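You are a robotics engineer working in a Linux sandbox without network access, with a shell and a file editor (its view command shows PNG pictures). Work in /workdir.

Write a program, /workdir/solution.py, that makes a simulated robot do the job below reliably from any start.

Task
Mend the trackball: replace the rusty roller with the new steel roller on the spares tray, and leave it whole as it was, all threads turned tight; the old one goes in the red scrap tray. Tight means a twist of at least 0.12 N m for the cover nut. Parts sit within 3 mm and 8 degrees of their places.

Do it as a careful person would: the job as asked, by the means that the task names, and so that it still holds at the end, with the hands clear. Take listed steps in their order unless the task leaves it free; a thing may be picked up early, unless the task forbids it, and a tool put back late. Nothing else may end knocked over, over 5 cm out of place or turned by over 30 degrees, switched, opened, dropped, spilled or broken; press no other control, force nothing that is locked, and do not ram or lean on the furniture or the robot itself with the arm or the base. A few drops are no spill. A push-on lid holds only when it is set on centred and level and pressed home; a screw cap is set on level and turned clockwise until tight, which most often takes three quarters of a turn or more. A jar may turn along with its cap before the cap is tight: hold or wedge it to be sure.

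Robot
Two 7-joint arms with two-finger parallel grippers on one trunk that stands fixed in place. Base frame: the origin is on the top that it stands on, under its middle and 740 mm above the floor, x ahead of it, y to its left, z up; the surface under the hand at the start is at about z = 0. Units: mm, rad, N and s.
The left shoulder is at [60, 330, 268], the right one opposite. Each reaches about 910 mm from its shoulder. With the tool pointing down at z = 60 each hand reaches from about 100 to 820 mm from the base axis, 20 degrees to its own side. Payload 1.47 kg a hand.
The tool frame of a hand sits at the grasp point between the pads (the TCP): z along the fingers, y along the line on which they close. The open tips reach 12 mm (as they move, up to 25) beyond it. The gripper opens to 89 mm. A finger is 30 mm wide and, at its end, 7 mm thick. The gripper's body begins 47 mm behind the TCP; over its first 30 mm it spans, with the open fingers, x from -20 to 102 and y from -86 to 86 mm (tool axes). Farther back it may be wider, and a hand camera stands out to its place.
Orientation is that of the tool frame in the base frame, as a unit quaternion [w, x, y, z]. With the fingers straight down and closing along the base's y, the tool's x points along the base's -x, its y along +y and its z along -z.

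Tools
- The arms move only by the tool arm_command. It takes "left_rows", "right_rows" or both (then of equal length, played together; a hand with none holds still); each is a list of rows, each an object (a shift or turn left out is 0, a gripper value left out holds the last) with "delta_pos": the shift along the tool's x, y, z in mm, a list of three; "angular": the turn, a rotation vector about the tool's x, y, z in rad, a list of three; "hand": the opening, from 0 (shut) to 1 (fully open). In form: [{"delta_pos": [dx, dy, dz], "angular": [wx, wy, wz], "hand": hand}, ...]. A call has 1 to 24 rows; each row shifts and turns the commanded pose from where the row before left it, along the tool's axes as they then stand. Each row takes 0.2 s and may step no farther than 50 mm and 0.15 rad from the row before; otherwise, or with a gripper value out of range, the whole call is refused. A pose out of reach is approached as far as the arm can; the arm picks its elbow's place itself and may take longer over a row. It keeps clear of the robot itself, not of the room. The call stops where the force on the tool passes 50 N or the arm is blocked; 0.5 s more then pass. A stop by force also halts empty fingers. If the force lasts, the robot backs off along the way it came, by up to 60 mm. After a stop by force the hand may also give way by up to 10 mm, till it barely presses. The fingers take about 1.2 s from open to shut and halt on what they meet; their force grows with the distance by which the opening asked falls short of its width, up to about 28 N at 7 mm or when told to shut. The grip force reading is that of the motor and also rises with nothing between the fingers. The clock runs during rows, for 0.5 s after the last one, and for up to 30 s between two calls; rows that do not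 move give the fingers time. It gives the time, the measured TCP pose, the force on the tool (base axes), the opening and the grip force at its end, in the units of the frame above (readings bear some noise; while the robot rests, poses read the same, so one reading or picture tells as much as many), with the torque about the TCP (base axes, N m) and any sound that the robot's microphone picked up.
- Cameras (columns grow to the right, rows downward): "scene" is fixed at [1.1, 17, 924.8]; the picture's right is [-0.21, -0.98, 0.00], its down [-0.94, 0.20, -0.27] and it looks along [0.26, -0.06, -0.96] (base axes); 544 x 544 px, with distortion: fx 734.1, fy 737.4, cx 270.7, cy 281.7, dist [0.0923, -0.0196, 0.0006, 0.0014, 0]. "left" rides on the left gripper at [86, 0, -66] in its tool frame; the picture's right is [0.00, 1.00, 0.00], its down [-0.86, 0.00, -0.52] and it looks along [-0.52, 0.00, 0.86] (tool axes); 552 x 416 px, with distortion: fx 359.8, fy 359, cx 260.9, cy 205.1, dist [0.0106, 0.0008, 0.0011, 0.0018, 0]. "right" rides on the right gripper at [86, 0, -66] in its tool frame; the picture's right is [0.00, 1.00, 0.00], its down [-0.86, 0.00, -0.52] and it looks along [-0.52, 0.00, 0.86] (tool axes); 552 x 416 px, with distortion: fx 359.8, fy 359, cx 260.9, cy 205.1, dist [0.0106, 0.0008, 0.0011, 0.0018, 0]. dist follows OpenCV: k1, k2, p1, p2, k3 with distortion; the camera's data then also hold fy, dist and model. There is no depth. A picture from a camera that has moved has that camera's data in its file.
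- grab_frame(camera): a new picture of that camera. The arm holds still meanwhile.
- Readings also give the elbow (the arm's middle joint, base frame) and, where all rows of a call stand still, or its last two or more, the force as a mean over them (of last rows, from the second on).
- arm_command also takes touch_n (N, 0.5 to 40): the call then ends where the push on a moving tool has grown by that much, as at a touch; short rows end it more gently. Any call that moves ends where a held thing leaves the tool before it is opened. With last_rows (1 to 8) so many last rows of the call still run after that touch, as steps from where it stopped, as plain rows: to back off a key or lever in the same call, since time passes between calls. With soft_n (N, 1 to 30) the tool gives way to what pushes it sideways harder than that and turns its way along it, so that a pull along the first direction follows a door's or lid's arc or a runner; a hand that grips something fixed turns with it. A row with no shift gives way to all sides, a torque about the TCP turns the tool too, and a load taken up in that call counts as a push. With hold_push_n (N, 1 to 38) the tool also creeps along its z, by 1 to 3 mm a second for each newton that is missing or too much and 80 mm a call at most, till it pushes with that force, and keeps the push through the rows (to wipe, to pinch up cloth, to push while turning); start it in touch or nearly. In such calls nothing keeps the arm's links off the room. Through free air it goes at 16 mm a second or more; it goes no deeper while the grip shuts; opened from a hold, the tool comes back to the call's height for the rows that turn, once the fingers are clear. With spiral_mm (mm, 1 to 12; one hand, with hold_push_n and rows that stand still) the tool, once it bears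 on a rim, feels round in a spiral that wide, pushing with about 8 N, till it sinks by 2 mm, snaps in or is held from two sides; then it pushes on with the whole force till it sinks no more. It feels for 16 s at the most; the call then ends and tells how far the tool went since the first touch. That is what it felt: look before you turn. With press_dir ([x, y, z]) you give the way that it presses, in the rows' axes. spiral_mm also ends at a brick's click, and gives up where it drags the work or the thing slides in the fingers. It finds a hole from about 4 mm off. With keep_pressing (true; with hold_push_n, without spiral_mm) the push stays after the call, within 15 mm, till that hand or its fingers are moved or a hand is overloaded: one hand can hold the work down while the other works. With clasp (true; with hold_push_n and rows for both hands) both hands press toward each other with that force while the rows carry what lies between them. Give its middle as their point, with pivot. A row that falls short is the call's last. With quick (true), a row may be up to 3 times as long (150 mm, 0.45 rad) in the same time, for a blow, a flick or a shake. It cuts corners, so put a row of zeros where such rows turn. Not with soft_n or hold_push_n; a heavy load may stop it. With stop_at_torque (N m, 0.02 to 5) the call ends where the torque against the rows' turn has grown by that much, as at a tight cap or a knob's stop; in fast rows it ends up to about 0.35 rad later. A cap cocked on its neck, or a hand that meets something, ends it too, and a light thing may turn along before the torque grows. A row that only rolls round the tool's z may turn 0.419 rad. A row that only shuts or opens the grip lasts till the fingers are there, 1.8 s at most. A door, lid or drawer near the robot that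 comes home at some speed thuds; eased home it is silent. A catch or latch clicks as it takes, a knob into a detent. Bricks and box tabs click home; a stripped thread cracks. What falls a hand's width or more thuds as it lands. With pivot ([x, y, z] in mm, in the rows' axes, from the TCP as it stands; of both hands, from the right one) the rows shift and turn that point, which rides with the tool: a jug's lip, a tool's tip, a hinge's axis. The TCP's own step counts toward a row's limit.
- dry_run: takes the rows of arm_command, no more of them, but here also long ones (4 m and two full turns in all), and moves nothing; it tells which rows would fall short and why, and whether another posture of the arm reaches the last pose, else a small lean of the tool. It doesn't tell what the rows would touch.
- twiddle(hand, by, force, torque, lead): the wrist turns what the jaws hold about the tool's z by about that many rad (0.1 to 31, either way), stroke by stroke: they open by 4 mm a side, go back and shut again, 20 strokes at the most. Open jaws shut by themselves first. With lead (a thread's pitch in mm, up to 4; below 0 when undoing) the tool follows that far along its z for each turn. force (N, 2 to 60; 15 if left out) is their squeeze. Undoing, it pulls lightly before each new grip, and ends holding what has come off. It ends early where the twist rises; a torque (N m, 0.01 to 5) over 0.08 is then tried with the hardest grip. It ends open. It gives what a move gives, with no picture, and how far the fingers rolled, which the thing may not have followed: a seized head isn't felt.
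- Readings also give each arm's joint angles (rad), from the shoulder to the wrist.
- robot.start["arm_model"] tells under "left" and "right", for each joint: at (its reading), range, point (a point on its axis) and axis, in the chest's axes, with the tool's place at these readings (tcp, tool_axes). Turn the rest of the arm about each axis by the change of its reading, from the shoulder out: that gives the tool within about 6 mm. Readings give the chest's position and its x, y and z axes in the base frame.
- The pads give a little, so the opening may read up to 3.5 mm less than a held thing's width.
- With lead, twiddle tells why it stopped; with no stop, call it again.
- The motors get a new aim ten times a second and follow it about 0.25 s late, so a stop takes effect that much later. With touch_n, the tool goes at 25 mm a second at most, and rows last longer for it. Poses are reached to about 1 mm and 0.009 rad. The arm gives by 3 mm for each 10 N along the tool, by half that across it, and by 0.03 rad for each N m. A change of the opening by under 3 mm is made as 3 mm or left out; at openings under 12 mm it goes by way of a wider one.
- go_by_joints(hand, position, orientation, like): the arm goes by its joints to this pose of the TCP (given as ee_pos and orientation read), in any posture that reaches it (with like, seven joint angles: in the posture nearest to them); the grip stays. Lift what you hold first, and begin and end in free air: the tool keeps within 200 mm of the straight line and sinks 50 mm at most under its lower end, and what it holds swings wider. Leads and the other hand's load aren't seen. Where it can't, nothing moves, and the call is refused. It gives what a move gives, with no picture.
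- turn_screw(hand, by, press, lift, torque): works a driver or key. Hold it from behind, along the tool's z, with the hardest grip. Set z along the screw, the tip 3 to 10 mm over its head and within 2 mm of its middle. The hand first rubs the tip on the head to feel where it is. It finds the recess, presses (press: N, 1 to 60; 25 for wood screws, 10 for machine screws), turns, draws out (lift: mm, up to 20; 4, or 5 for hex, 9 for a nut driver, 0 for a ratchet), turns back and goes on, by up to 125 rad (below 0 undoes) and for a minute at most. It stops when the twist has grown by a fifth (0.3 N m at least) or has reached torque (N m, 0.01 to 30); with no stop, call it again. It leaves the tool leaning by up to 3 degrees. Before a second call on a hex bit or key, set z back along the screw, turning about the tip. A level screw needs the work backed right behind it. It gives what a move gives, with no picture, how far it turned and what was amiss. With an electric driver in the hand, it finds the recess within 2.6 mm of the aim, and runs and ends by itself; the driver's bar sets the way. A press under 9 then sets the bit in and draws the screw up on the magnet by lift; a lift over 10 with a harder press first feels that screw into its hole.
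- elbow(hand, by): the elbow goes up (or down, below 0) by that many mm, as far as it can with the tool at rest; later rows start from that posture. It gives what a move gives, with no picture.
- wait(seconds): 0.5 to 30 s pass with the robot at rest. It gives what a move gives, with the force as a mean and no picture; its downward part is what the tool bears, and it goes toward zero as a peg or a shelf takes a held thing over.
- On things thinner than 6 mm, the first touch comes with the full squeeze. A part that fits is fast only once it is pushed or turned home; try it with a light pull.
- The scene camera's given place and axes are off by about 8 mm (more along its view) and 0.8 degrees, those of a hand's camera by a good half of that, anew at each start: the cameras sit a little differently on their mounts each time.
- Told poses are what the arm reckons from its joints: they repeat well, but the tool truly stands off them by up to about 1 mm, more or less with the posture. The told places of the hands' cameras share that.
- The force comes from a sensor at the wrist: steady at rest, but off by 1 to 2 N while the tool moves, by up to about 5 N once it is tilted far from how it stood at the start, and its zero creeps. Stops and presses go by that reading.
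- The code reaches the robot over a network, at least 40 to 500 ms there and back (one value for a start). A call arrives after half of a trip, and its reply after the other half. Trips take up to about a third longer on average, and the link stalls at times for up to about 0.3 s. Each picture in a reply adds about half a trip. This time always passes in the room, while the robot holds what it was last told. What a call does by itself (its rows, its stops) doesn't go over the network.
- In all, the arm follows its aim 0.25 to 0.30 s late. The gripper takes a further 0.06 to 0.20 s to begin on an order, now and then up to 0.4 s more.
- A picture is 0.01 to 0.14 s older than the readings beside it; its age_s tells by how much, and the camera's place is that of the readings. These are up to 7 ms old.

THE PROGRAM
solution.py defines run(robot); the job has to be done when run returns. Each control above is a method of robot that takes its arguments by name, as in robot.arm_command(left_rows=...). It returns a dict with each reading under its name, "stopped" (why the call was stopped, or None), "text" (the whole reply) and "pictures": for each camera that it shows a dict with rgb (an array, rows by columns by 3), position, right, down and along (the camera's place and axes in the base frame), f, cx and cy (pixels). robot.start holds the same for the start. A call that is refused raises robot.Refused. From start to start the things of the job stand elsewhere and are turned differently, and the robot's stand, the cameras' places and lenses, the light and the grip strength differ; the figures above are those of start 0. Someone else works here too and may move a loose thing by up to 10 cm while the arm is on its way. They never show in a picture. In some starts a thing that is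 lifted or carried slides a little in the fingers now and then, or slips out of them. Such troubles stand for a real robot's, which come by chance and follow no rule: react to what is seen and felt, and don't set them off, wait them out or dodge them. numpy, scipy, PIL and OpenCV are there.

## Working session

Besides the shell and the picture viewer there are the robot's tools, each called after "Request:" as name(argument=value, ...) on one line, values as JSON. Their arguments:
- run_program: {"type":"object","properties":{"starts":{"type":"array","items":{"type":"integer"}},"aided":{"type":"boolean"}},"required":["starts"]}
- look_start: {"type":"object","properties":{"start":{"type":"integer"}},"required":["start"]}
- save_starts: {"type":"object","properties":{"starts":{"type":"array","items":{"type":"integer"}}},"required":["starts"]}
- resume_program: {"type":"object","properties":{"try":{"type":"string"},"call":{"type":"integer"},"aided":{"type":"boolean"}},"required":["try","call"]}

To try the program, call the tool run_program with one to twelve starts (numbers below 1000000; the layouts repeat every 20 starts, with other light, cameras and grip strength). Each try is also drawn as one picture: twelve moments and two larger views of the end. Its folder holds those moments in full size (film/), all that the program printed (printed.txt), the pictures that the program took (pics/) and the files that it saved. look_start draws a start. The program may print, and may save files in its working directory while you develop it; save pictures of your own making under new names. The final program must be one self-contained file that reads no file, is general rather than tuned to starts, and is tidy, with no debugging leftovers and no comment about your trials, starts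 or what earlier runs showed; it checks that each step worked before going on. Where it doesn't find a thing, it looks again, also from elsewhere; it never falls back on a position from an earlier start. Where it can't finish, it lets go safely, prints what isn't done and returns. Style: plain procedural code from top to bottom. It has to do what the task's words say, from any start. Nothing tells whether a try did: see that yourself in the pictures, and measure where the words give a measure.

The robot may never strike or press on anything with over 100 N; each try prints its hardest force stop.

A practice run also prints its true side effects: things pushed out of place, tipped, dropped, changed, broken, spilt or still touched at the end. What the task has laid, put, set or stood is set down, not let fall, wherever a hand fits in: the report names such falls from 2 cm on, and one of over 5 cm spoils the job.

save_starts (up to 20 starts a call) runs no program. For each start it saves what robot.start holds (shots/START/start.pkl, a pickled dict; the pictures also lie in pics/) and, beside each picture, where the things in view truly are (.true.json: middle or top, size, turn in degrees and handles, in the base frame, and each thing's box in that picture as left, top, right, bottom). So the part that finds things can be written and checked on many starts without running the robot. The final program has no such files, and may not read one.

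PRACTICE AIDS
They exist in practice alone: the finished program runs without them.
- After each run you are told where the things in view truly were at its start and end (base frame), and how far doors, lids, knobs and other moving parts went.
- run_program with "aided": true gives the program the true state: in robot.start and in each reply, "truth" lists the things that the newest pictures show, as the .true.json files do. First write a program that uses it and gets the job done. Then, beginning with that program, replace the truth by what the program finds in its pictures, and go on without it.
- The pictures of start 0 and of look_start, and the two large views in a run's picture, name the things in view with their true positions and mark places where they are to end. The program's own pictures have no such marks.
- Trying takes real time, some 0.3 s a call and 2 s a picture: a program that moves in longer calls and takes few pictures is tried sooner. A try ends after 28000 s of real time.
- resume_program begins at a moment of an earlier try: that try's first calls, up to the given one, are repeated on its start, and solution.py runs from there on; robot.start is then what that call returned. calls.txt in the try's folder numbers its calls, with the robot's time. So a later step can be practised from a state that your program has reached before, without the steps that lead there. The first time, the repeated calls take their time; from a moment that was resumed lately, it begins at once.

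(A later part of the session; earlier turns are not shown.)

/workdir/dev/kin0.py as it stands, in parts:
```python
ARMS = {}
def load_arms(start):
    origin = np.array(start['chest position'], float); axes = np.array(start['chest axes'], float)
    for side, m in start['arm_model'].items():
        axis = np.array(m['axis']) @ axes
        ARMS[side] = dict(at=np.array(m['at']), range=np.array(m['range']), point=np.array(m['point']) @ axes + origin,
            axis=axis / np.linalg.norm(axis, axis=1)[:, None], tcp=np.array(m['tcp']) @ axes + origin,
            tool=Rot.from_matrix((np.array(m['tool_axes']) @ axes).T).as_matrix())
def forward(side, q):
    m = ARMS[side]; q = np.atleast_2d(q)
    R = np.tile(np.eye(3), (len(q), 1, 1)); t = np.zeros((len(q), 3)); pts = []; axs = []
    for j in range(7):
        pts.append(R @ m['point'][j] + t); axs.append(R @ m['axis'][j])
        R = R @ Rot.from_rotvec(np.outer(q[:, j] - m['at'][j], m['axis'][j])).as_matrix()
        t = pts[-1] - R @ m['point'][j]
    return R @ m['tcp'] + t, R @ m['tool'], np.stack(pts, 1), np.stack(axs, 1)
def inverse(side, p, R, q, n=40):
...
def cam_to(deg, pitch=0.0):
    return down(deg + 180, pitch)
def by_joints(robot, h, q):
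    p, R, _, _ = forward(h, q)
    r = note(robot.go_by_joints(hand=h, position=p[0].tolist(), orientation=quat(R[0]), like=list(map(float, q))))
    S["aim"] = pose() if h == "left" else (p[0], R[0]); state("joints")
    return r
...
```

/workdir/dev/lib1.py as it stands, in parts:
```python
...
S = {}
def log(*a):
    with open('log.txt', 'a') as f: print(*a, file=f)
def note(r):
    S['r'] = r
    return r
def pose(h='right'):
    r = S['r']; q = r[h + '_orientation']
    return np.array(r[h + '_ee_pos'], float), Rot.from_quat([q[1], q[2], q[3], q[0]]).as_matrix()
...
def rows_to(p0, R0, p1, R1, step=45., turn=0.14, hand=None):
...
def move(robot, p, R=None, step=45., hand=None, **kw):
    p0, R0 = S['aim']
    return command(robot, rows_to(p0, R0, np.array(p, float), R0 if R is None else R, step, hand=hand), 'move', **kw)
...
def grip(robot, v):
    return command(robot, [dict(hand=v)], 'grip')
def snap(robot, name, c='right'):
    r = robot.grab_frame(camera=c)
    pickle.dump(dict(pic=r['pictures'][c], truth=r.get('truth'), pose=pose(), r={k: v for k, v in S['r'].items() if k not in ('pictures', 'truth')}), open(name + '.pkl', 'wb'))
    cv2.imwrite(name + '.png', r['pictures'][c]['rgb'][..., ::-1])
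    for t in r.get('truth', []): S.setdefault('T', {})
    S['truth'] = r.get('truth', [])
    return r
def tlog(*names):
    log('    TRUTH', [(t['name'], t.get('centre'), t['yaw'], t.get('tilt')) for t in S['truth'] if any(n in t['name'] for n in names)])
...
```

```bash
cd /workdir; cat dev/e7.py; cat dev/ortho.py; cat dev/mont.py; ls runs/009_start0; cat runs/009_start0/calls.txt | tail -30
```

```text
def roll(a, per=0.41):
    n = int(np.ceil(abs(a) / per)); return [dict(angular=[0, 0, a / n])] * n
def unscrew(robot, c, head, tag):
    R = cam_to(head - 110)
    move(robot, [c[0], c[1], 130], cam_to(head), hand=0.33)
    snap(robot, tag + 'hover')
    command(robot, roll(np.radians(110)), 'roll')
    move(robot, [c[0], c[1], 66], R, step=20); settle(robot, np.array([c[0], c[1], 66.]), R)
    A = np.radians(220)
    for k in range(14):
        grip(robot, 0)
        command(robot, roll(-A) + [dict(delta_pos=[0, 0, -0.6])], 'turn')
        if k >= 7:
            a = S['aim']
            r = command(robot, [dict(delta_pos=[0, 0, -0.5])] * 8, 'pull', touch_n=1.0)
            if not r['stopped']: break
            move(robot, a[0], a[1])
        command(robot, [dict(hand=0.3)] + roll(A), 'back')
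    snap(robot, tag + 'off'); tlog('nut', 'case')
    move(robot, [c[0], c[1], 100], None, step=20)
    command(robot, roll(np.radians(110)), 'roll')
def put(robot, p, R, z0, z1, opening, tag):
    move(robot, [p[0], p[1], S['aim'][0][2]], R, step=30)
    move(robot, [p[0], p[1], z0], R, step=25)
    move(robot, [p[0], p[1], z1], R, step=1.0, touch_n=1.5)
    snap(robot, tag + 'down')
    grip(robot, opening)
    move(robot, [p[0], p[1], 110], R, step=25)
    snap(robot, tag + 'left'); tlog(tag[:3])
def run(robot):
    note(robot.start); load_arms(robot.start); S['aim'] = pose()
    ql = robot.start['left_joint angles']
    by_joints(robot, 'left', [0, -0.5, 0, 1.8, 0, 1.84, np.sign(ql[6]) * 2.5])
    by_joints(robot, 'right', [0.7, -0.4, 0, 2.2, 0, 1.34, 0])
    C = np.array([248, -97, 0.])
    for k, (hd, z, pt) in enumerate([(45, 170, 0), (135, 170, 0), (45, 110, 0), (-45, 170, 0), (-16, 120, 0)]):
        move(robot, C + [0, 0, z], cam_to(hd, pt)); snap(robot, f'cal{k}')
    for k, (n, spot) in enumerate(zip(truth(robot.start, 'cover nut'), [(350, -160), (350, -215)])):
        unscrew(robot, n['centre'], 45, f'nut{k}')
        put(robot, spot, cam_to(90), 34, 24, 0.33, f'nut{k}')
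    R = cam_to(-16)
    move(robot, C + [0, 0, 130], R, hand=0.85); snap(robot, 'cover_hover'); tlog('c')
    move(robot, C + [0, 0, 64], R, step=20); grip(robot, 0); snap(robot, 'cover_grip')
    move(robot, C + [0, 0, 76], R, step=3); snap(robot, 'cover_up'); move(robot, C + [0, 0, 108], R, step=15)
    put(robot, (170, 135), cam_to(0), 36, 24, 0.85, 'cover')
    move(robot, C + [0, 0, 120], R); snap(robot, 'ball_hover')
    move(robot, C + [0, 0, 57], R, step=20); grip(robot, 0); snap(robot, 'ball_grip')
    move(robot, C + [0, 0, 90], R, step=10); snap(robot, 'ball_up')
    put(robot, (170, 135), cam_to(0), 58, 46, 0.8, 'ball')
    move(robot, C + [0, 0, 120], R); snap(robot, 'in0'); tlog('roller', 'case')
    move(robot, C + [0, 0, 75], R); snap(robot, 'in1')
    move(robot, C + [0, 0, 75], cam_to(74)); snap(robot, 'in2')
    move(robot, C + [-15, -50, 80], cam_to(74, 28)); snap(robot, 'in3')
    move(robot, C + [0, 0, 90], cam_to(74))
import numpy as np, cv2, pickle
def project(c, P):
    d = P - c['position']
    z = d @ c['along']; x = d @ c['right'] / z; y = d @ c['down'] / z
    k1, k2, p1, p2, k3 = c['dist']; r2 = x*x + y*y
    g = 1 + k1*r2 + k2*r2*r2 + k3*r2**3
    u = c['f'] * (x*g + 2*p1*x*y + p2*(r2 + 2*x*x)) + c['cx']
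    v = c['fy'] * (y*g + p1*(r2 + 2*y*y) + 2*p2*x*y) + c['cy']
    bad = (z <= 0) | (r2 > 1.5)
    return np.where(bad, -9, u), np.where(bad, -9, v)
def ortho(c, z=0, x0=-200, x1=800, y0=-800, y1=800, s=3):
    X, Y = np.meshgrid(np.arange(x1, x0, -s), np.arange(y1, y0, -s), indexing='ij')
    u, v = project(c, np.stack([X, Y, np.full(X.shape, z)], -1).astype(float))
    return cv2.remap(c['rgb'], u.astype('f4'), v.astype('f4'), cv2.INTER_LINEAR)
if __name__ == '__main__':
    ims = []
    for s in range(20):
        d = pickle.load(open(f'shots/{s}/start.pkl', 'rb'))
        im = ortho(d['pictures']['scene'], s=4)
        for k in ('left', 'right'):
            o = ortho(d['pictures'][k], s=4); m = (im.sum(2) == 0); im[m] = o[m]
        im = np.ascontiguousarray(im)
        for y in range(-800, 801, 100): cv2.line(im, ((800-y)//4, 0), ((800-y)//4, 8 if y % 500 else 250), (255, 255, 0), 1)
        for x in range(-200, 801, 100): cv2.line(im, (0, (800-x)//4), (8 if x % 500 else 400, (800-x)//4), (255, 255, 0), 1)
        cv2.putText(im, str(s), (20, 240), 0, 0.7, (255, 0, 255), 2)
        ims.append(im)
    W = np.vstack([np.hstack(ims[i:i+4]) for i in range(0, 20, 4)])
    cv2.imwrite('pics/ortho.png', W[..., ::-1])
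import sys
from PIL import Image, ImageDraw
out=sys.argv[1]; cols=int(sys.argv[2]); sc=float(sys.argv[3]); fs=sys.argv[4:]
ims=[Image.open(f).convert('RGB') for f in fs]
w=int(max(i.width for i in ims)*sc); h=int(max(i.height for i in ims)*sc)
W=Image.new('RGB',(w*cols,h*((len(ims)+cols-1)//cols)))
for k,(i,f) in enumerate(zip(ims,fs)):
    i=i.resize((int(i.width*sc),int(i.height*sc)),Image.BICUBIC); ImageDraw.Draw(i).text((3,3),'/'.join(f.split('/')[-3:]),fill=(255,255,0))
    W.paste(i,((k%cols)*w,(k//cols)*h))
W.save(out)
ball_grip.pkl
ball_grip.png
ball_hover.pkl
ball_hover.png
ball_up.pkl
ball_up.png
balldown.pkl
balldown.png
ballleft.pkl
ballleft.png
cal0.pkl
cal0.png
cal1.pkl
cal1.png
cal2.pkl
cal2.png
cal3.pkl
cal3.png
cal4.pkl
cal4.png
calls.txt
cover_grip.pkl
cover_grip.png
cover_hover.pkl
cover_hover.png
cover_up.pkl
cover_up.png
coverdown.pkl
coverdown.png
coverleft.pkl
coverleft.png
film
film.png
in0.pkl
in0.png
in1.pkl
in1.png
in2.pkl
in2.png
in3.pkl
in3.png
log.txt
nut0down.pkl
nut0down.png
nut0hover.pkl
nut0hover.png
nut0left.pkl
nut0left.png
nut0off.pkl
nut0off.png
nut1down.pkl
nut1down.png
nut1hover.pkl
nut1hover.png
nut1left.pkl
nut1left.png
nut1off.pkl
nut1off.png
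pics
printed.txt
solution.py
133 238.1 s arm_command
134 239.5 s arm_command
135 241.7 s arm_command
136 241.8 s grab_frame
137 243.0 s arm_command
138 244.4 s arm_command
139 244.5 s grab_frame
140 246.4 s arm_command
141 246.4 s grab_frame
142 247.9 s arm_command
143 249.8 s arm_command
144 249.9 s grab_frame
145 251.4 s arm_command
146 251.4 s grab_frame
147 253.9 s arm_command
148 254.9 s arm_command
149 257.5 s arm_command
150 257.6 s grab_frame
151 258.8 s arm_command
152 260.0 s arm_command
153 260.1 s grab_frame
154 262.0 s arm_command
155 262.0 s grab_frame
156 262.9 s arm_command
157 263.0 s grab_frame
158 266.0 s arm_command
159 266.1 s grab_frame
160 269.1 s arm_command
161 269.2 s grab_frame
162 270.7 s arm_command
```

```bash
cd /workdir; R=runs/009_start0; python dev/mont.py pics/m_in.png 2 1.6 $R/in0.png $R/in1.png $R/in2.png $R/in3.png; python dev/mont.py pics/m_cal.png 3 1.1 $R/cal0.png $R/cal1.png $R/cal2.png $R/cal3.png $R/cal4.png $R/cover_hover.png;  python dev/mont.py pics/m_cov.png 3 1.1 $R/cover_grip.png $R/cover_up.png $R/coverdown.png $R/ball_hover.png $R/ball_up.png $R/ballleft.png
```

```text
(no output)
```

View /workdir/pics/m_in.png

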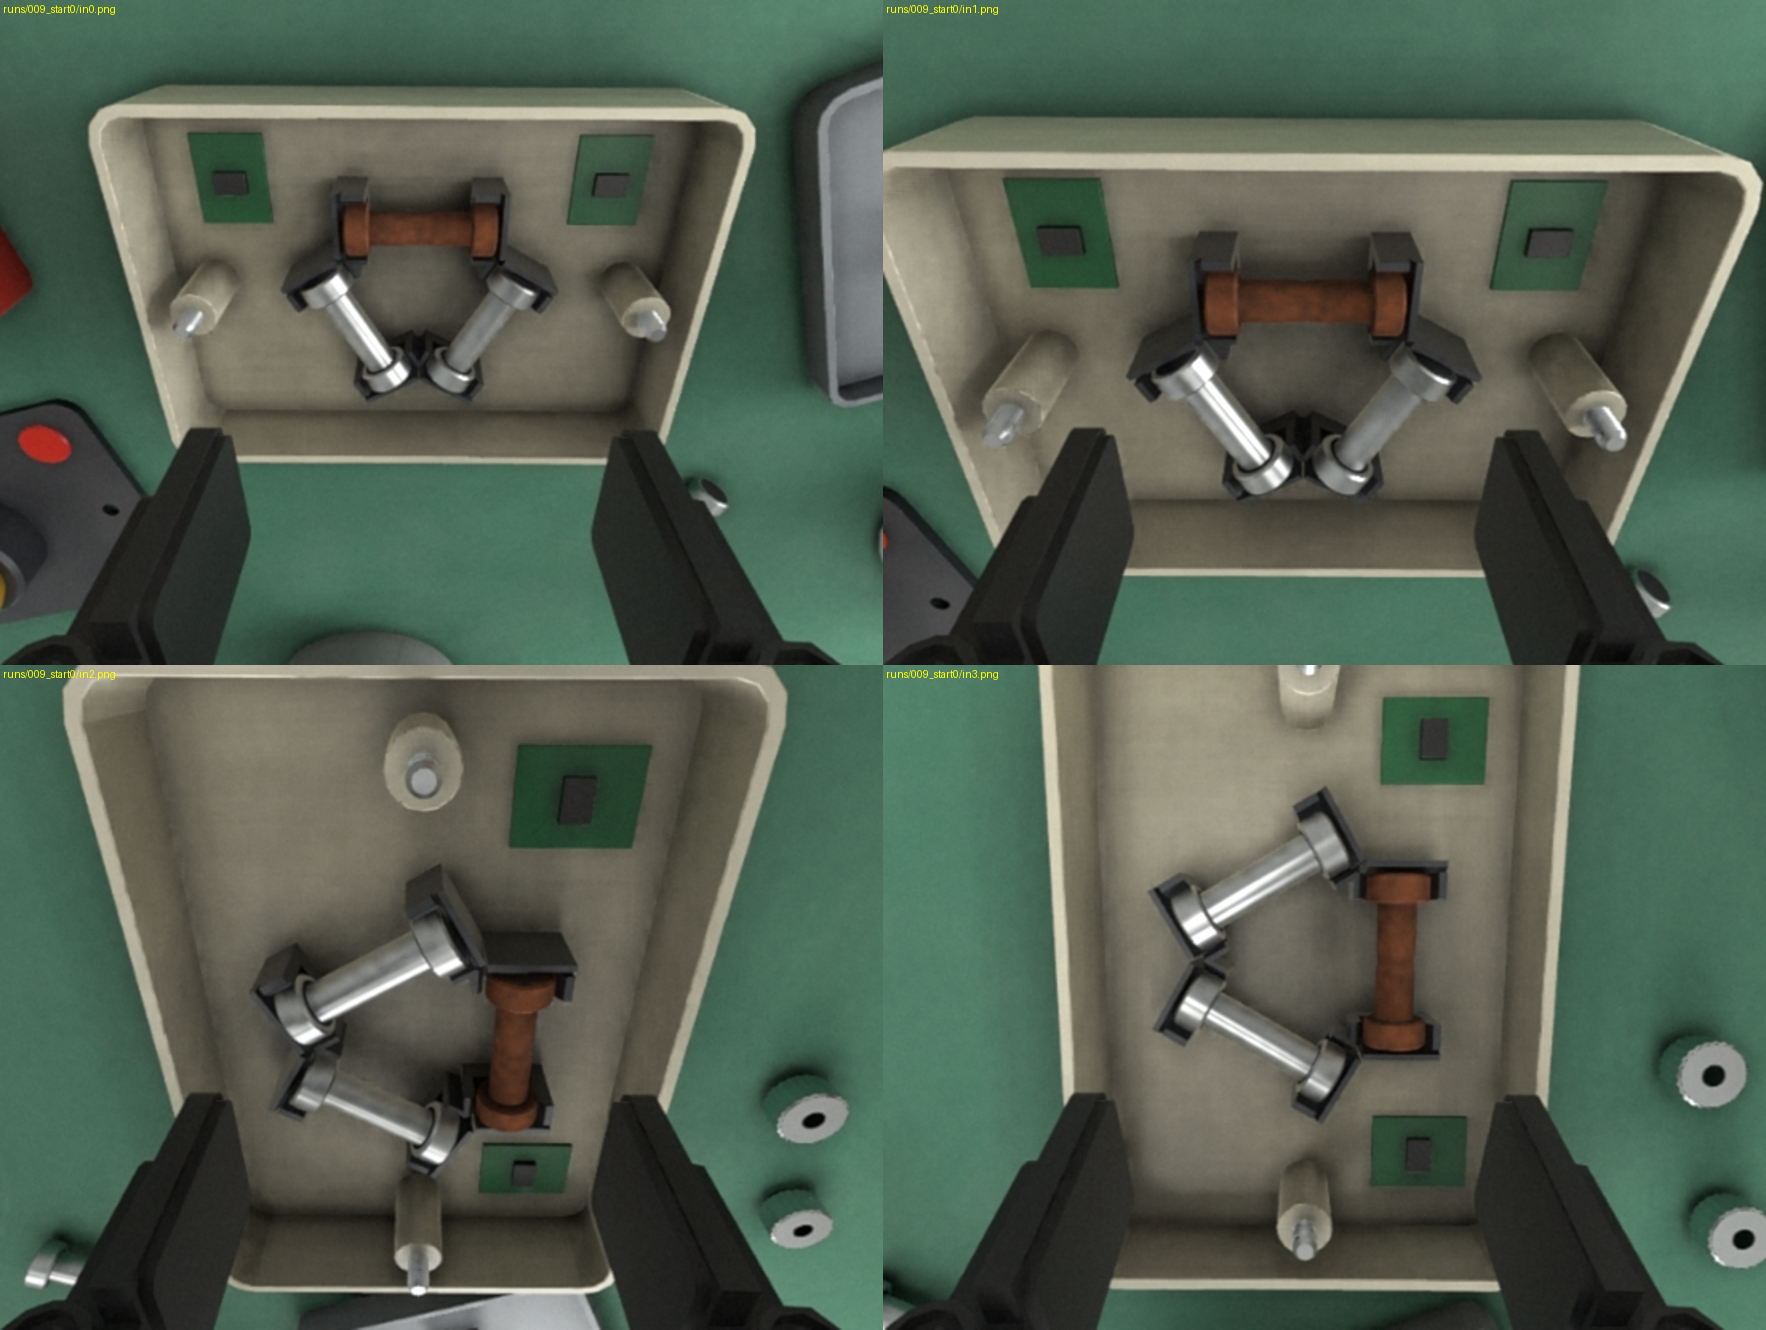

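View /workdir/pics/m_cal.png

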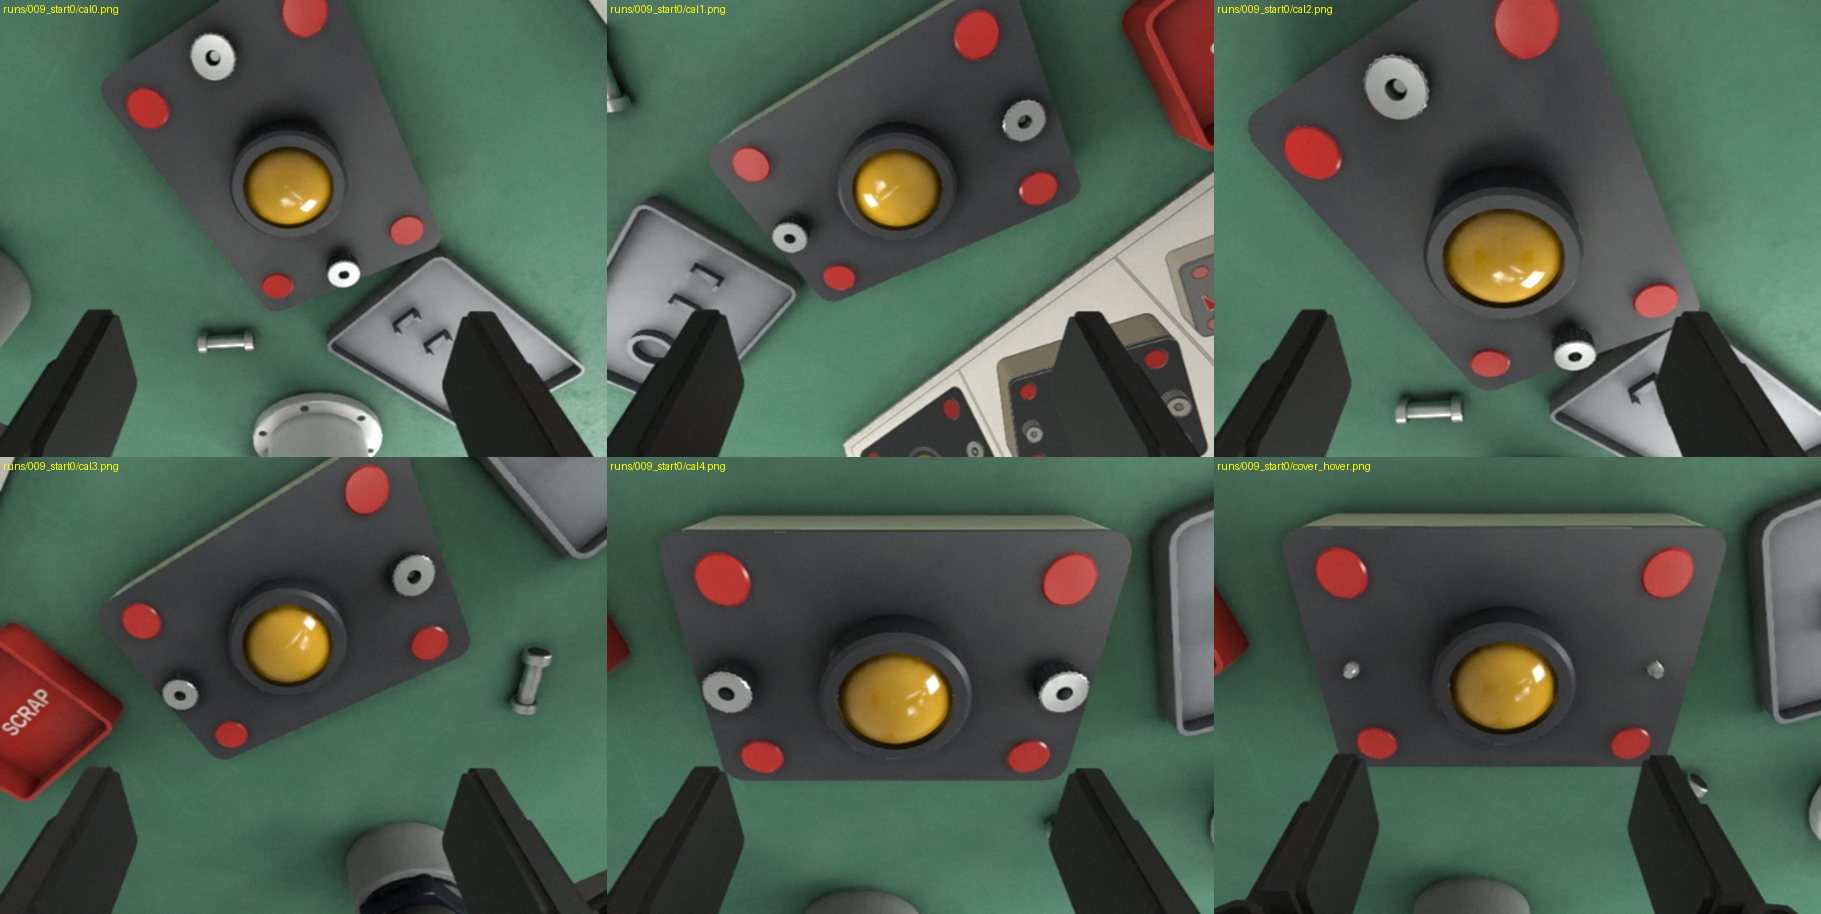

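View /workdir/pics/m_cov.png

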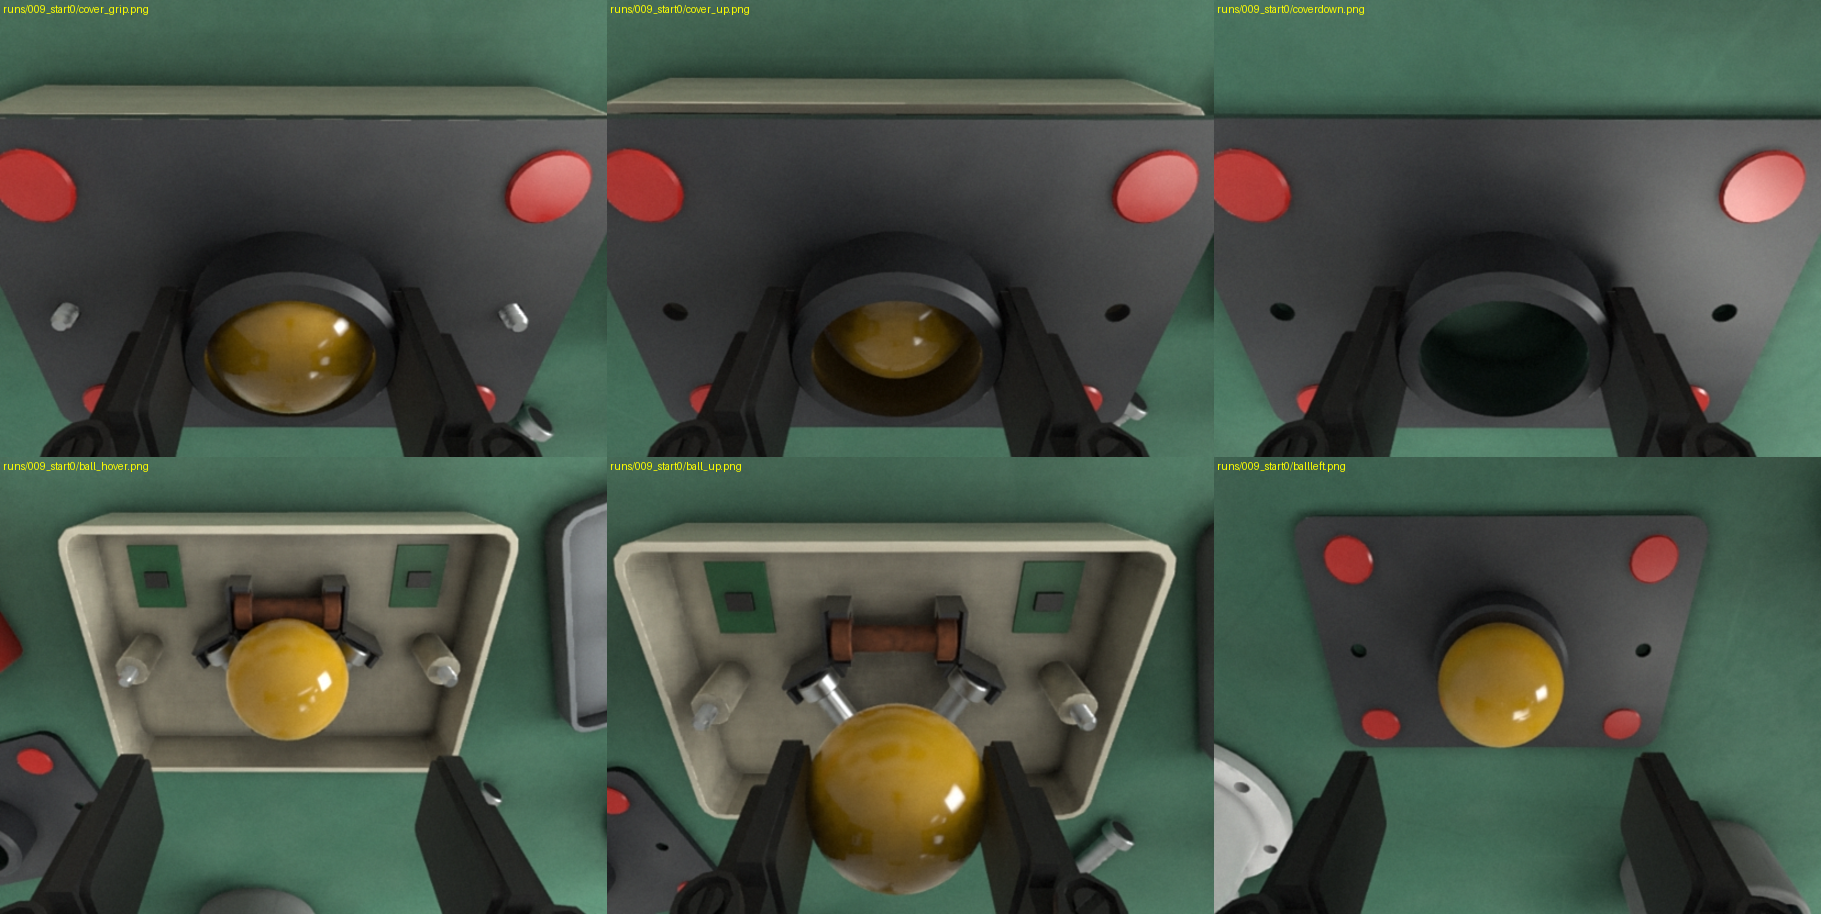

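```bash
cd /workdir; tail -12 runs/009_start0/log.txt; python - <<'E'
import pickle
d=pickle.load(open('runs/009_start0/in0.pkl','rb'))
for t in d['truth']: print(t)
d=pickle.load(open('shots/0/start.pkl','rb'))
print(d['arm_model']['right'])
print(d.keys())
import json
for t in json.load(open('shots/0/pics/000_scene.true.json')): print(t)
E
```

```text
253.9 move: p [170.6 134.6  90.3] aim-p [-0.6  0.4 -0.3] [-4.  0.  8.] F [0.0, -0.4, -1.4] T [0.04, -0.02, -0.01] gap 50.6 27.9  
254.9 move: p [169.9 134.6  58.9] aim-p [ 0.1  0.4 -0.9] [-2.  0.  8.] F [0.5, -0.1, -1.0] T [0.02, 0.08, 0.0] gap 50.6 27.5  
257.5 move: p [170.2 135.5  51.4] aim-p [0. 0. 0.] [0. 0. 0.] F [0.1, 0.2, 0.3] T [0.02, 0.02, -0.01] gap 50.6 27.4 stopped in row 10 (right hand): the force on the tool changed by as mu 
258.8 grip: p [170.3 134.6  51.2] aim-p [-0.1  0.9  0.2] [0. 0. 0.] F [0.3, 0.1, 0.2] T [-0.01, 0.03, 0.0] gap 71.0 0.1  
260.0 move: p [169.9 134.7 109.7] aim-p [0.1 0.3 0.3] [-2.  0. -0.] F [0.1, -0.2, 0.4] T [0.03, 0.0, 0.0] gap 71.0 0.2  
    TRUTH [('trackball case', [248.0, -98.0, 22.0], -106.0, 0), ('ball', [172.0, 135.0, 36.0], -90.0, 1), ('trackball cover', [172.0, 135.0, 12.0], -90.0, 0)]
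262.0 move: p [247.9 -97.7 119.6] aim-p [0.1 0.7 0.4] [-2.  0. -2.] F [0.1, 0.3, 0.1] T [-0.02, 0.01, 0.0] gap 71.0 0.1  
    TRUTH [('trackball case', [248.0, -98.0, 22.0], -106.0, 0), ('steel roller', [100.0, -177.0, 8.0], 139.0, 0), ('steel roller', [242.0, -75.0, 22.0], 14.0, 0), ('steel roller', [231.0, -114.0, 22.0], 134.0, 0), ('rusty roller', [270.0, -104.0, 22.0], -106.0, 0)]
262.9 move: p [248.3 -97.9  74.8] aim-p [-0.3  0.9  0.2] [ 2. -2. -2.] F [0.3, -0.2, -0.2] T [0.02, 0.03, -0.01] gap 71.0 0.1  
266.0 move: p [247.9 -97.4  74.8] aim-p [0.1 0.4 0.2] [-0.  0. -1.] F [0.3, 0.0, 0.1] T [0.0, 0.04, 0.0] gap 71.0 0.0  
269.1 move: p [ 236.  -136.6   78.8] aim-p [ -3.  -10.4   1.2] [ 91. -27.  -2.] F [0.3, -0.1, 0.1] T [0.03, 0.03, 0.02] gap 71.0 0.0  
270.7 move: p [251.6 -86.   84.1] aim-p [ -3.6 -11.    5.9] [ 98. -24.   1.] F [0.4, 0.4, 0.3] T [-0.04, 0.06, 0.0] gap 71.0 0.0  
{'name': 'trackball case', 'centre': [248.0, -98.0, 22.0], 'size': [170.0, 120.0, 44.0], 'yaw': -106.0, 'tilt': 0, 'foot_top_z': [0.0, 44.0]}
{'name': 'steel roller', 'centre': [100.0, -177.0, 8.0], 'size': [44.0, 16.0, 16.0], 'yaw': 139.0, 'tilt': 0, 'foot_top_z': [0.0, 16.0]}
{'name': 'steel roller', 'centre': [242.0, -75.0, 22.0], 'size': [44.0, 16.0, 16.0], 'yaw': 14.0, 'tilt': 0, 'foot_top_z': [14.0, 30.0]}
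{'name': 'steel roller', 'centre': [231.0, -114.0, 22.0], 'size': [44.0, 16.0, 16.0], 'yaw': 134.0, 'tilt': 0, 'foot_top_z': [14.0, 30.0]}
{'name': 'ball', 'centre': [172.0, 135.0, 36.0], 'size': [51.0, 51.0, 51.0], 'yaw': -90.0, 'tilt': 1, 'foot_top_z': [10.0, 61.0]}
{'name': 'trackball cover', 'centre': [172.0, 135.0, 12.0], 'size': [170.0, 120.0, 24.0], 'yaw': -90.0, 'tilt': 0, 'foot_top_z': [0.0, 24.0]}
{'name': 'cover nut', 'centre': [350.0, -162.0, 6.0], 'size': [18.0, 18.0, 12.0], 'yaw': 0.0, 'tilt': 0, 'foot_top_z': [0.0, 12.0]}
{'name': 'cover nut', 'centre': [350.0, -213.0, 6.0], 'size': [18.0, 18.0, 12.0], 'yaw': -89.0, 'tilt': 0, 'foot_top_z': [0.0, 12.0]}
{'name': 'rusty roller', 'centre': [270.0, -104.0, 22.0], 'size': [44.0, 16.0, 16.0], 'yaw': -106.0, 'tilt': 0, 'foot_top_z': [14.0, 30.0]}
{'name': 'red scrap tray', 'top': [323.0, 87.0, 4.0], 'size': [102.0, 82.0], 'yaw': 86.0}
{'name': 'scrap tray', 'centre': [323.0, 87.0, 12.0], 'size': [110.0, 90.0, 24.0], 'yaw': -94.0, 'tilt': 0, 'foot_top_z': [0.0, 24.0]}
{'name': 'spares tray', 'centre': [224.0, -320.0, 8.0], 'size': [190.0, 120.0, 15.0], 'yaw': -84.0, 'tilt': 0, 'foot_top_z': [0.0, 15.0]}
{'name': 'leaflet', 'centre': [506.0, -133.0, 133.0], 'size': [420.0, 193.0, 265.0], 'yaw': -84.0, 'tilt': 0, 'foot_top_z': [0.0, 265.0]}
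{'at': [1.04598, -0.64699, -0.40928, 2.1944, -0.24225, 1.55177, -2.42601], 'range': [[-3.05433, 3.05433], [-2.02458, 2.05949], [-3.05433, 3.05433], [-0.05236, 3.15905], [-3.05433, 3.05433], [-1.65806, 3.10669], [-3.05433, 3.05433]], 'point': [[60.0, -330.0, 0.0], [60.0, -330.0, 0.0], [-28.5, -482.8, 233.8], [8.8, -460.0, 262.9], [280.2, -248.2, 332.2], [280.2, -248.2, 332.2], [337.6, -198.1, 235.4]], 'axis': [[0.0, 0.0, 1.0], [-0.8654, 0.5011, 0.0], [-0.3021, -0.5216, 0.7979], [-0.6348, 0.7345, 0.2398], [0.7537, 0.657, -0.0171], [-0.6571, 0.7538, 0.0], [0.0015, 0.0013, -1.0]], 'slides': [False, False, False, False, False, False, False], 'tcp': [337.8, -197.9, 85.6], 'tool_axes': [[-1.0, -0.0014, -0.0015], [-0.0014, 1.0, 0.0013], [0.0015, 0.0013, -1.0]]}
dict_keys(['stopped', 'text', 'time_s', 'left_ee_pos', 'left_orientation', 'left_wrist_force', 'left_wrist_torque', 'left_finger_gap', 'left_finger_force', 'left_joint angles', 'left_elbow', 'right_ee_pos', 'right_orientation', 'right_wrist_force', 'right_wrist_torque', 'right_finger_gap', 'right_finger_force', 'right_joint angles', 'right_elbow', 'chest position', 'chest axes', 'pictures', 'arm_model'])
time_s
things
```

```bash
cd /workdir; python - <<'E'
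import pickle
d=pickle.load(open('shots/0/start.pkl','rb'))
open('dev/start0lit.py','w').write('START0 = '+repr({k:d[k] for k in ('arm_model','chest position','chest axes')})+'\n')
E
cat > dev/t2.py <<'E'
exec(open('dev/lib1.py').read()); exec(open('dev/kin0.py').read()); exec(open('dev/start0lit.py').read())
load_arms(START0)
rng=np.random.default_rng(0)
lo,hi=ARMS['right']['range'].T
for hd in (139,49,-41):
  for pitch in (0,10,20,30):
    R=cam_to(hd,-pitch); tip=np.array([100,-177,4.]); p=tip-R[:,2]*25
    seeds=np.array([0.7,-0.4,0,2.2,0,1.34,0])+rng.normal(size=(200,7))*[1,.7,1,.5,1,.5,1]
    q,ok=inverse('right',p,R,np.clip(seeds,lo,hi))
    q=q[ok]
    if len(q):
        _,_,pts,_=forward('right',q)
        i=np.argmin(np.abs(q[:,2])+np.abs(q[:,4]))
        print(hd,pitch,len(q),q[i],'wrist',pts[i,4].round(),np.linalg.norm(pts[i,4]-pts[i,0]).round(),'elbow',pts[i,3].round(), R[:,2])
    else: print(hd,pitch,'none')
E
python dev/t2.py
```

```text
139 0 none
139 10 28 [ 2.243 -1.059 -1.195  3.147 -1.23   1.229 -0.163] wrist [ 112. -204.  285.] 137.0 elbow [ 252. -492.  428.] [ 0.131 -0.114 -0.985]
139 20 161 [ 1.611 -0.427  0.005  3.117 -0.376  0.733 -0.494] wrist [  54. -184.  282.] 146.0 elbow [  63. -403.  557.] [ 0.258 -0.224 -0.94 ]
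139 30 158 [ 1.725 -0.218  0.014  2.983 -0.434  0.844 -0.32 ] wrist [  29. -147.  275.] 186.0 elbow [  61. -342.  566.] [ 0.377 -0.328 -0.866]
49 0 2 [ 2.943 -0.628 -1.258  2.976  2.079 -0.695 -1.302] wrist [  31. -144.  276.] 188.0 elbow [ 226. -313.  515.] [ 0.  0. -1.]
49 10 103 [ 0.91  -0.584  0.522  3.159  0.546  0.742  0.03 ] wrist [  84. -199.  285.] 134.0 elbow [ -36. -411.  538.] [-0.114 -0.131 -0.985]
49 20 168 [ 1.197 -0.315 -0.019  3.022  0.149  0.772  0.201] wrist [ 127. -170.  285.] 174.0 elbow [  46. -368.  563.] [-0.224 -0.258 -0.94 ]
49 30 178 [ 1.133 -0.111 -0.     2.866  0.176  0.901  0.132] wrist [ 154. -130.  277.] 221.0 elbow [  69. -312.  565.] [-0.328 -0.377 -0.866]
-41 0 3 [ 2.752 -0.312 -1.158  2.89   2.472 -0.471 -0.2  ] wrist [  54. -117.  276.] 214.0 elbow [ 143. -312.  553.] [ 0.  0. -1.]
-41 10 12 [ 0.814 -0.093 -0.026  2.909 -2.659 -0.377 -2.092] wrist [ 207. -183.  265.] 208.0 elbow [  78. -313.  565.] [-0.131  0.114 -0.985]
-41 20 16 [ 0.875  0.018 -0.519  2.965 -2.361 -0.454 -2.824] wrist [ 237. -265.  235.] 191.0 elbow [ 113. -308.  560.] [-0.258  0.224 -0.94 ]
-41 30 7 [-0.637  0.342  0.855  2.847 -2.73  -0.415 -2.602] wrist [ 271. -274.  207.] 226.0 elbow [ 189. -376.  533.] [-0.377  0.328 -0.866]
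```

```bash
cd /workdir; cat > dev/e8.py <<'E'
def put(robot, p, R, z0, z1, opening, tag):
    move(robot, [p[0], p[1], S['aim'][0][2]], R, step=30)
    move(robot, [p[0], p[1], z0], R, step=25)
    move(robot, [p[0], p[1], z1], R, step=1.0, touch_n=1.5)
    snap(robot, tag + 'down')
    grip(robot, opening)
    move(robot, [p[0], p[1], 100], R, step=25)
    snap(robot, tag + 'left'); tlog('roller')
def run(robot):
    note(robot.start); load_arms(START0)
    C = np.array([248, -97, 0.])
    S['aim'] = pose()
    R = cam_to(74)
    P = np.array([270, -104, 0.])
    move(robot, P + [0, 0, 75], R, hand=0.26); snap(robot, 'r_hover')
    move(robot, P + [0, 0, 43], R, step=5, touch_n=4); snap(robot, 'r_low'); grip(robot, 0); snap(robot, 'r_grip'); tlog('roller')
    move(robot, P + [0, 0, 60], R, step=2); snap(robot, 'r_up'); tlog('roller')
    move(robot, P + [0, 0, 90], R, step=10); snap(robot, 'r_up2')
    put(robot, (323, 87), cam_to(86), 42, 28, 0.26, 'scrap')
    move(robot, [250, -100, 130], cam_to(74))
    R = cam_to(139, -25); N = np.array([100, -177, 8.])
    G = N - R[:, 2] * 21.5
    H = G + [0, 0, 70]
    q, ok = inverse('right', H, R, [[1.67, -0.32, 0.01, 3.05, -0.4, 0.79, -0.4]])
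    log(q, ok)
    by_joints(robot, 'right', q[0]); snap(robot, 'n_hover')
    log(robot.dry_run(right_rows=rows_to(*S['aim'], G, R, 20))['text'])
    move(robot, G + [0, 0, 10], R, step=20); move(robot, G, R, step=2, touch_n=3); snap(robot, 'n_low')
    grip(robot, 0); snap(robot, 'n_grip'); tlog('roller')
    move(robot, G + [0, 0, 60], R, step=10); snap(robot, 'n_up'); tlog('roller')
E
cat dev/lib1.py dev/kin0.py dev/start0lit.py dev/e8.py > solution.py; grep -n grab runs/009_start0/calls.txt | tail -5
```

```text
153:153 260.1 s grab_frame
155:155 262.0 s grab_frame
157:157 263.0 s grab_frame
159:159 266.1 s grab_frame
161:161 269.2 s grab_frame
```

Request:
resume_program(try="009_start0", call=158, aided=true)

```text
start 0: the program ran to its end; ended at 294 s after 28 calls; force stops 0; side effects: tb roller is still touched; picture: runs/010_start0/film.png
truly, at the start (base frame, mm): trackball case middle [248.0, -97.0, 22.0], turned -106.0 degrees; steel roller middle [100.0, -177.0, 8.0], turned 139.0 degrees; ball middle [248.0, -97.0, 41.0], turned -106.0 degrees; trackball cover middle [248.0, -97.0, 46.0], turned -106.0 degrees; cover nut middle [266.0, -32.0, 44.0], turned -106.0 degrees; cover nut middle [230.0, -163.0, 44.0], turned -106.0 degrees; red scrap tray top [323.0, 87.0, 4.0], turned 86.0 degrees; scrap tray middle [323.0, 87.0, 12.0], turned -94.0 degrees; leaflet middle [506.0, -133.0, 133.0], turned -84.0 degrees; spares tray middle [224.0, -320.0, 8.0], turned -84.0 degrees
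truly, at the end (base frame, mm): trackball case middle [248.0, -98.0, 22.0], turned -106.0 degrees; steel roller middle [100.0, -177.0, 66.0], turned 140.0 degrees; steel roller middle [242.0, -75.0, 22.0], turned 14.0 degrees; steel roller middle [231.0, -114.0, 22.0], turned 134.0 degrees; ball middle [172.0, 135.0, 36.0], turned -90.0 degrees; trackball cover middle [172.0, 135.0, 12.0], turned -90.0 degrees; cover nut middle [350.0, -162.0, 6.0], turned 0.0 degrees; cover nut middle [350.0, -213.0, 6.0], turned -89.0 degrees; rusty roller middle [323.0, 87.0, 12.0], turned -95.0 degrees; red scrap tray top [323.0, 87.0, 4.0], turned 86.0 degrees; spares tray middle [224.0, -320.0, 8.0], turned -84.0 degrees; scrap tray middle [323.0, 87.0, 12.0], turned -94.0 degrees; leaflet middle [506.0, -133.0, 133.0], turned -84.0 degrees
```

```bash
cd /workdir; R=runs/010_start0; cut -c1-230 $R/log.txt; python dev/mont.py pics/m1.png 3 1.1 $R/r_hover.png $R/r_low.png $R/r_grip.png $R/r_up.png $R/scrapdown.png $R/scrapleft.png $R/n_hover.png $R/n_low.png $R/n_up.png
```

```text
267.4 move: p [ 270.4 -104.9   74.9] aim-p [-0.4  0.9  0.1] [-2. -1. -3.] F [0.2, -0.1, 0.2] T [0.01, 0.02, 0.0] gap 23.0 0.1  
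269.5 move: p [ 270.  -104.3   43.6] aim-p [ 0.   0.3 -0.6] [-0. -3. -3.] F [0.2, 0.0, 0.3] T [0.0, 0.01, 0.0] gap 23.0 0.0  
270.9 grip: p [ 269.9 -104.4   43.3] aim-p [ 0.1  0.4 -0.3] [-2. -1. -3.] F [0.1, 0.0, 0.3] T [0.01, 0.04, 0.01] gap 15.7 28.7  
    TRUTH [('steel roller', [100.0, -177.0, 8.0], 139.0, 0), ('steel roller', [242.0, -75.0, 22.0], 14.0, 0), ('steel roller', [231.0, -114.0, 22.0], 134.0, 0), ('rusty roller', [270.0, -104.0, 22.0], -107.0, 0)]
273.4 move: p [ 270.1 -103.8   60. ] aim-p [-0.1 -0.2 -0. ] [-2. -1. -3.] F [0.2, 0.0, -0.3] T [0.0, 0.03, 0.01] gap 15.7 28.0  
    TRUTH [('steel roller', [100.0, -177.0, 8.0], 139.0, 0), ('steel roller', [242.0, -75.0, 22.0], 14.0, 0), ('steel roller', [231.0, -114.0, 22.0], 134.0, 0), ('rusty roller', [270.0, -104.0, 38.0], -107.0, 0)]
274.9 move: p [ 270.6 -104.2   90.2] aim-p [-0.6  0.2 -0.2] [-2. -1. -3.] F [0.3, 0.1, -0.1] T [0.0, 0.05, 0.0] gap 15.7 27.5  
277.1 move: p [324.6  86.5  90.1] aim-p [-1.6  0.5 -0.1] [-4. -1. -0.] F [0.8, 0.6, 0.2] T [-0.09, 0.09, 0.0] gap 15.7 27.9  
278.1 move: p [323.   86.7  41.9] aim-p [0.  0.3 0.1] [ 1. -1. -0.] F [0.1, -0.4, 0.0] T [0.07, 0.03, 0.0] gap 15.7 27.7  
280.9 move: p [323.6  87.3  33.4] aim-p [0. 0. 0.] [0. 0. 0.] F [0.4, 0.2, 0.4] T [0.0, 0.05, 0.0] gap 15.7 27.2 stopped in row 11 (right hand): the force on the tool changed by as mu 
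282.2 grip: p [323.5  87.3  33.3] aim-p [0.1 0.  0.1] [0. 0. 0.] F [0.4, 0.1, 0.2] T [-0.01, 0.05, 0.0] gap 22.7 0.1  
283.4 move: p [322.7  85.9  99.7] aim-p [0.3 1.1 0.3] [ 1. -1. -0.] F [0.2, -0.1, 0.1] T [0.01, 0.04, 0.0] gap 22.7 0.1  
    TRUTH [('steel roller', [100.0, -177.0, 8.0], 139.0, 0), ('rusty roller', [323.0, 87.0, 12.0], -95.0, 0)]
285.1 move: p [ 249.  -100.5  129.7] aim-p [1.  0.5 0.3] [-4. -1. -3.] F [0.5, 0.1, 0.2] T [-0.01, 0.06, -0.01] gap 22.7 0.1  
[[ 1.715 -0.66   0.018  3.001 -0.289  1.158 -0.534]] [ True]
287.3 joints: p [  92.6 -171.1   97.2] aim-p [0.5 0.1 0.3] [-2.  1.  2.] F [0.6, 0.8, 0.4] T [-0.07, 0.1, -0.04] gap 22.7 0.0  
every row is in reach
288.9 move: p [  93.4 -170.9   37.6] aim-p [-0.3 -0.1 -0.1] [-0.  1.  4.] F [0.6, 0.5, 0.6] T [-0.03, 0.09, -0.02] gap 22.7 0.0  
290.8 move: p [  93.  -171.2   29.4] aim-p [0. 0. 0.] [0. 0. 0.] F [0.7, 0.7, 1.1] T [-0.05, 0.13, -0.04] gap 22.7 0.1 stopped in row 6 (right hand): the force on the tool changed by as muc 
292.1 grip: p [  93.  -171.2   29.4] aim-p [0. 0. 0.] [ 1. -1.  2.] F [0.5, 0.6, 0.9] T [-0.07, 0.1, -0.04] gap 15.7 28.1  
    TRUTH [('steel roller', [100.0, -178.0, 8.0], 140.0, 0), ('steel roller', [231.0, -114.0, 22.0], 134.0, 0)]
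294.1 move: p [  93.3 -171.4   87.9] aim-p [-0.2  0.4 -0.4] [ 5. -4. -5.] F [0.6, 0.7, 0.1] T [-0.06, 0.1, -0.03] gap 15.7 27.9  
    TRUTH [('steel roller', [100.0, -178.0, 66.0], 140.0, 0), ('steel roller', [231.0, -114.0, 22.0], 134.0, 0)]
```

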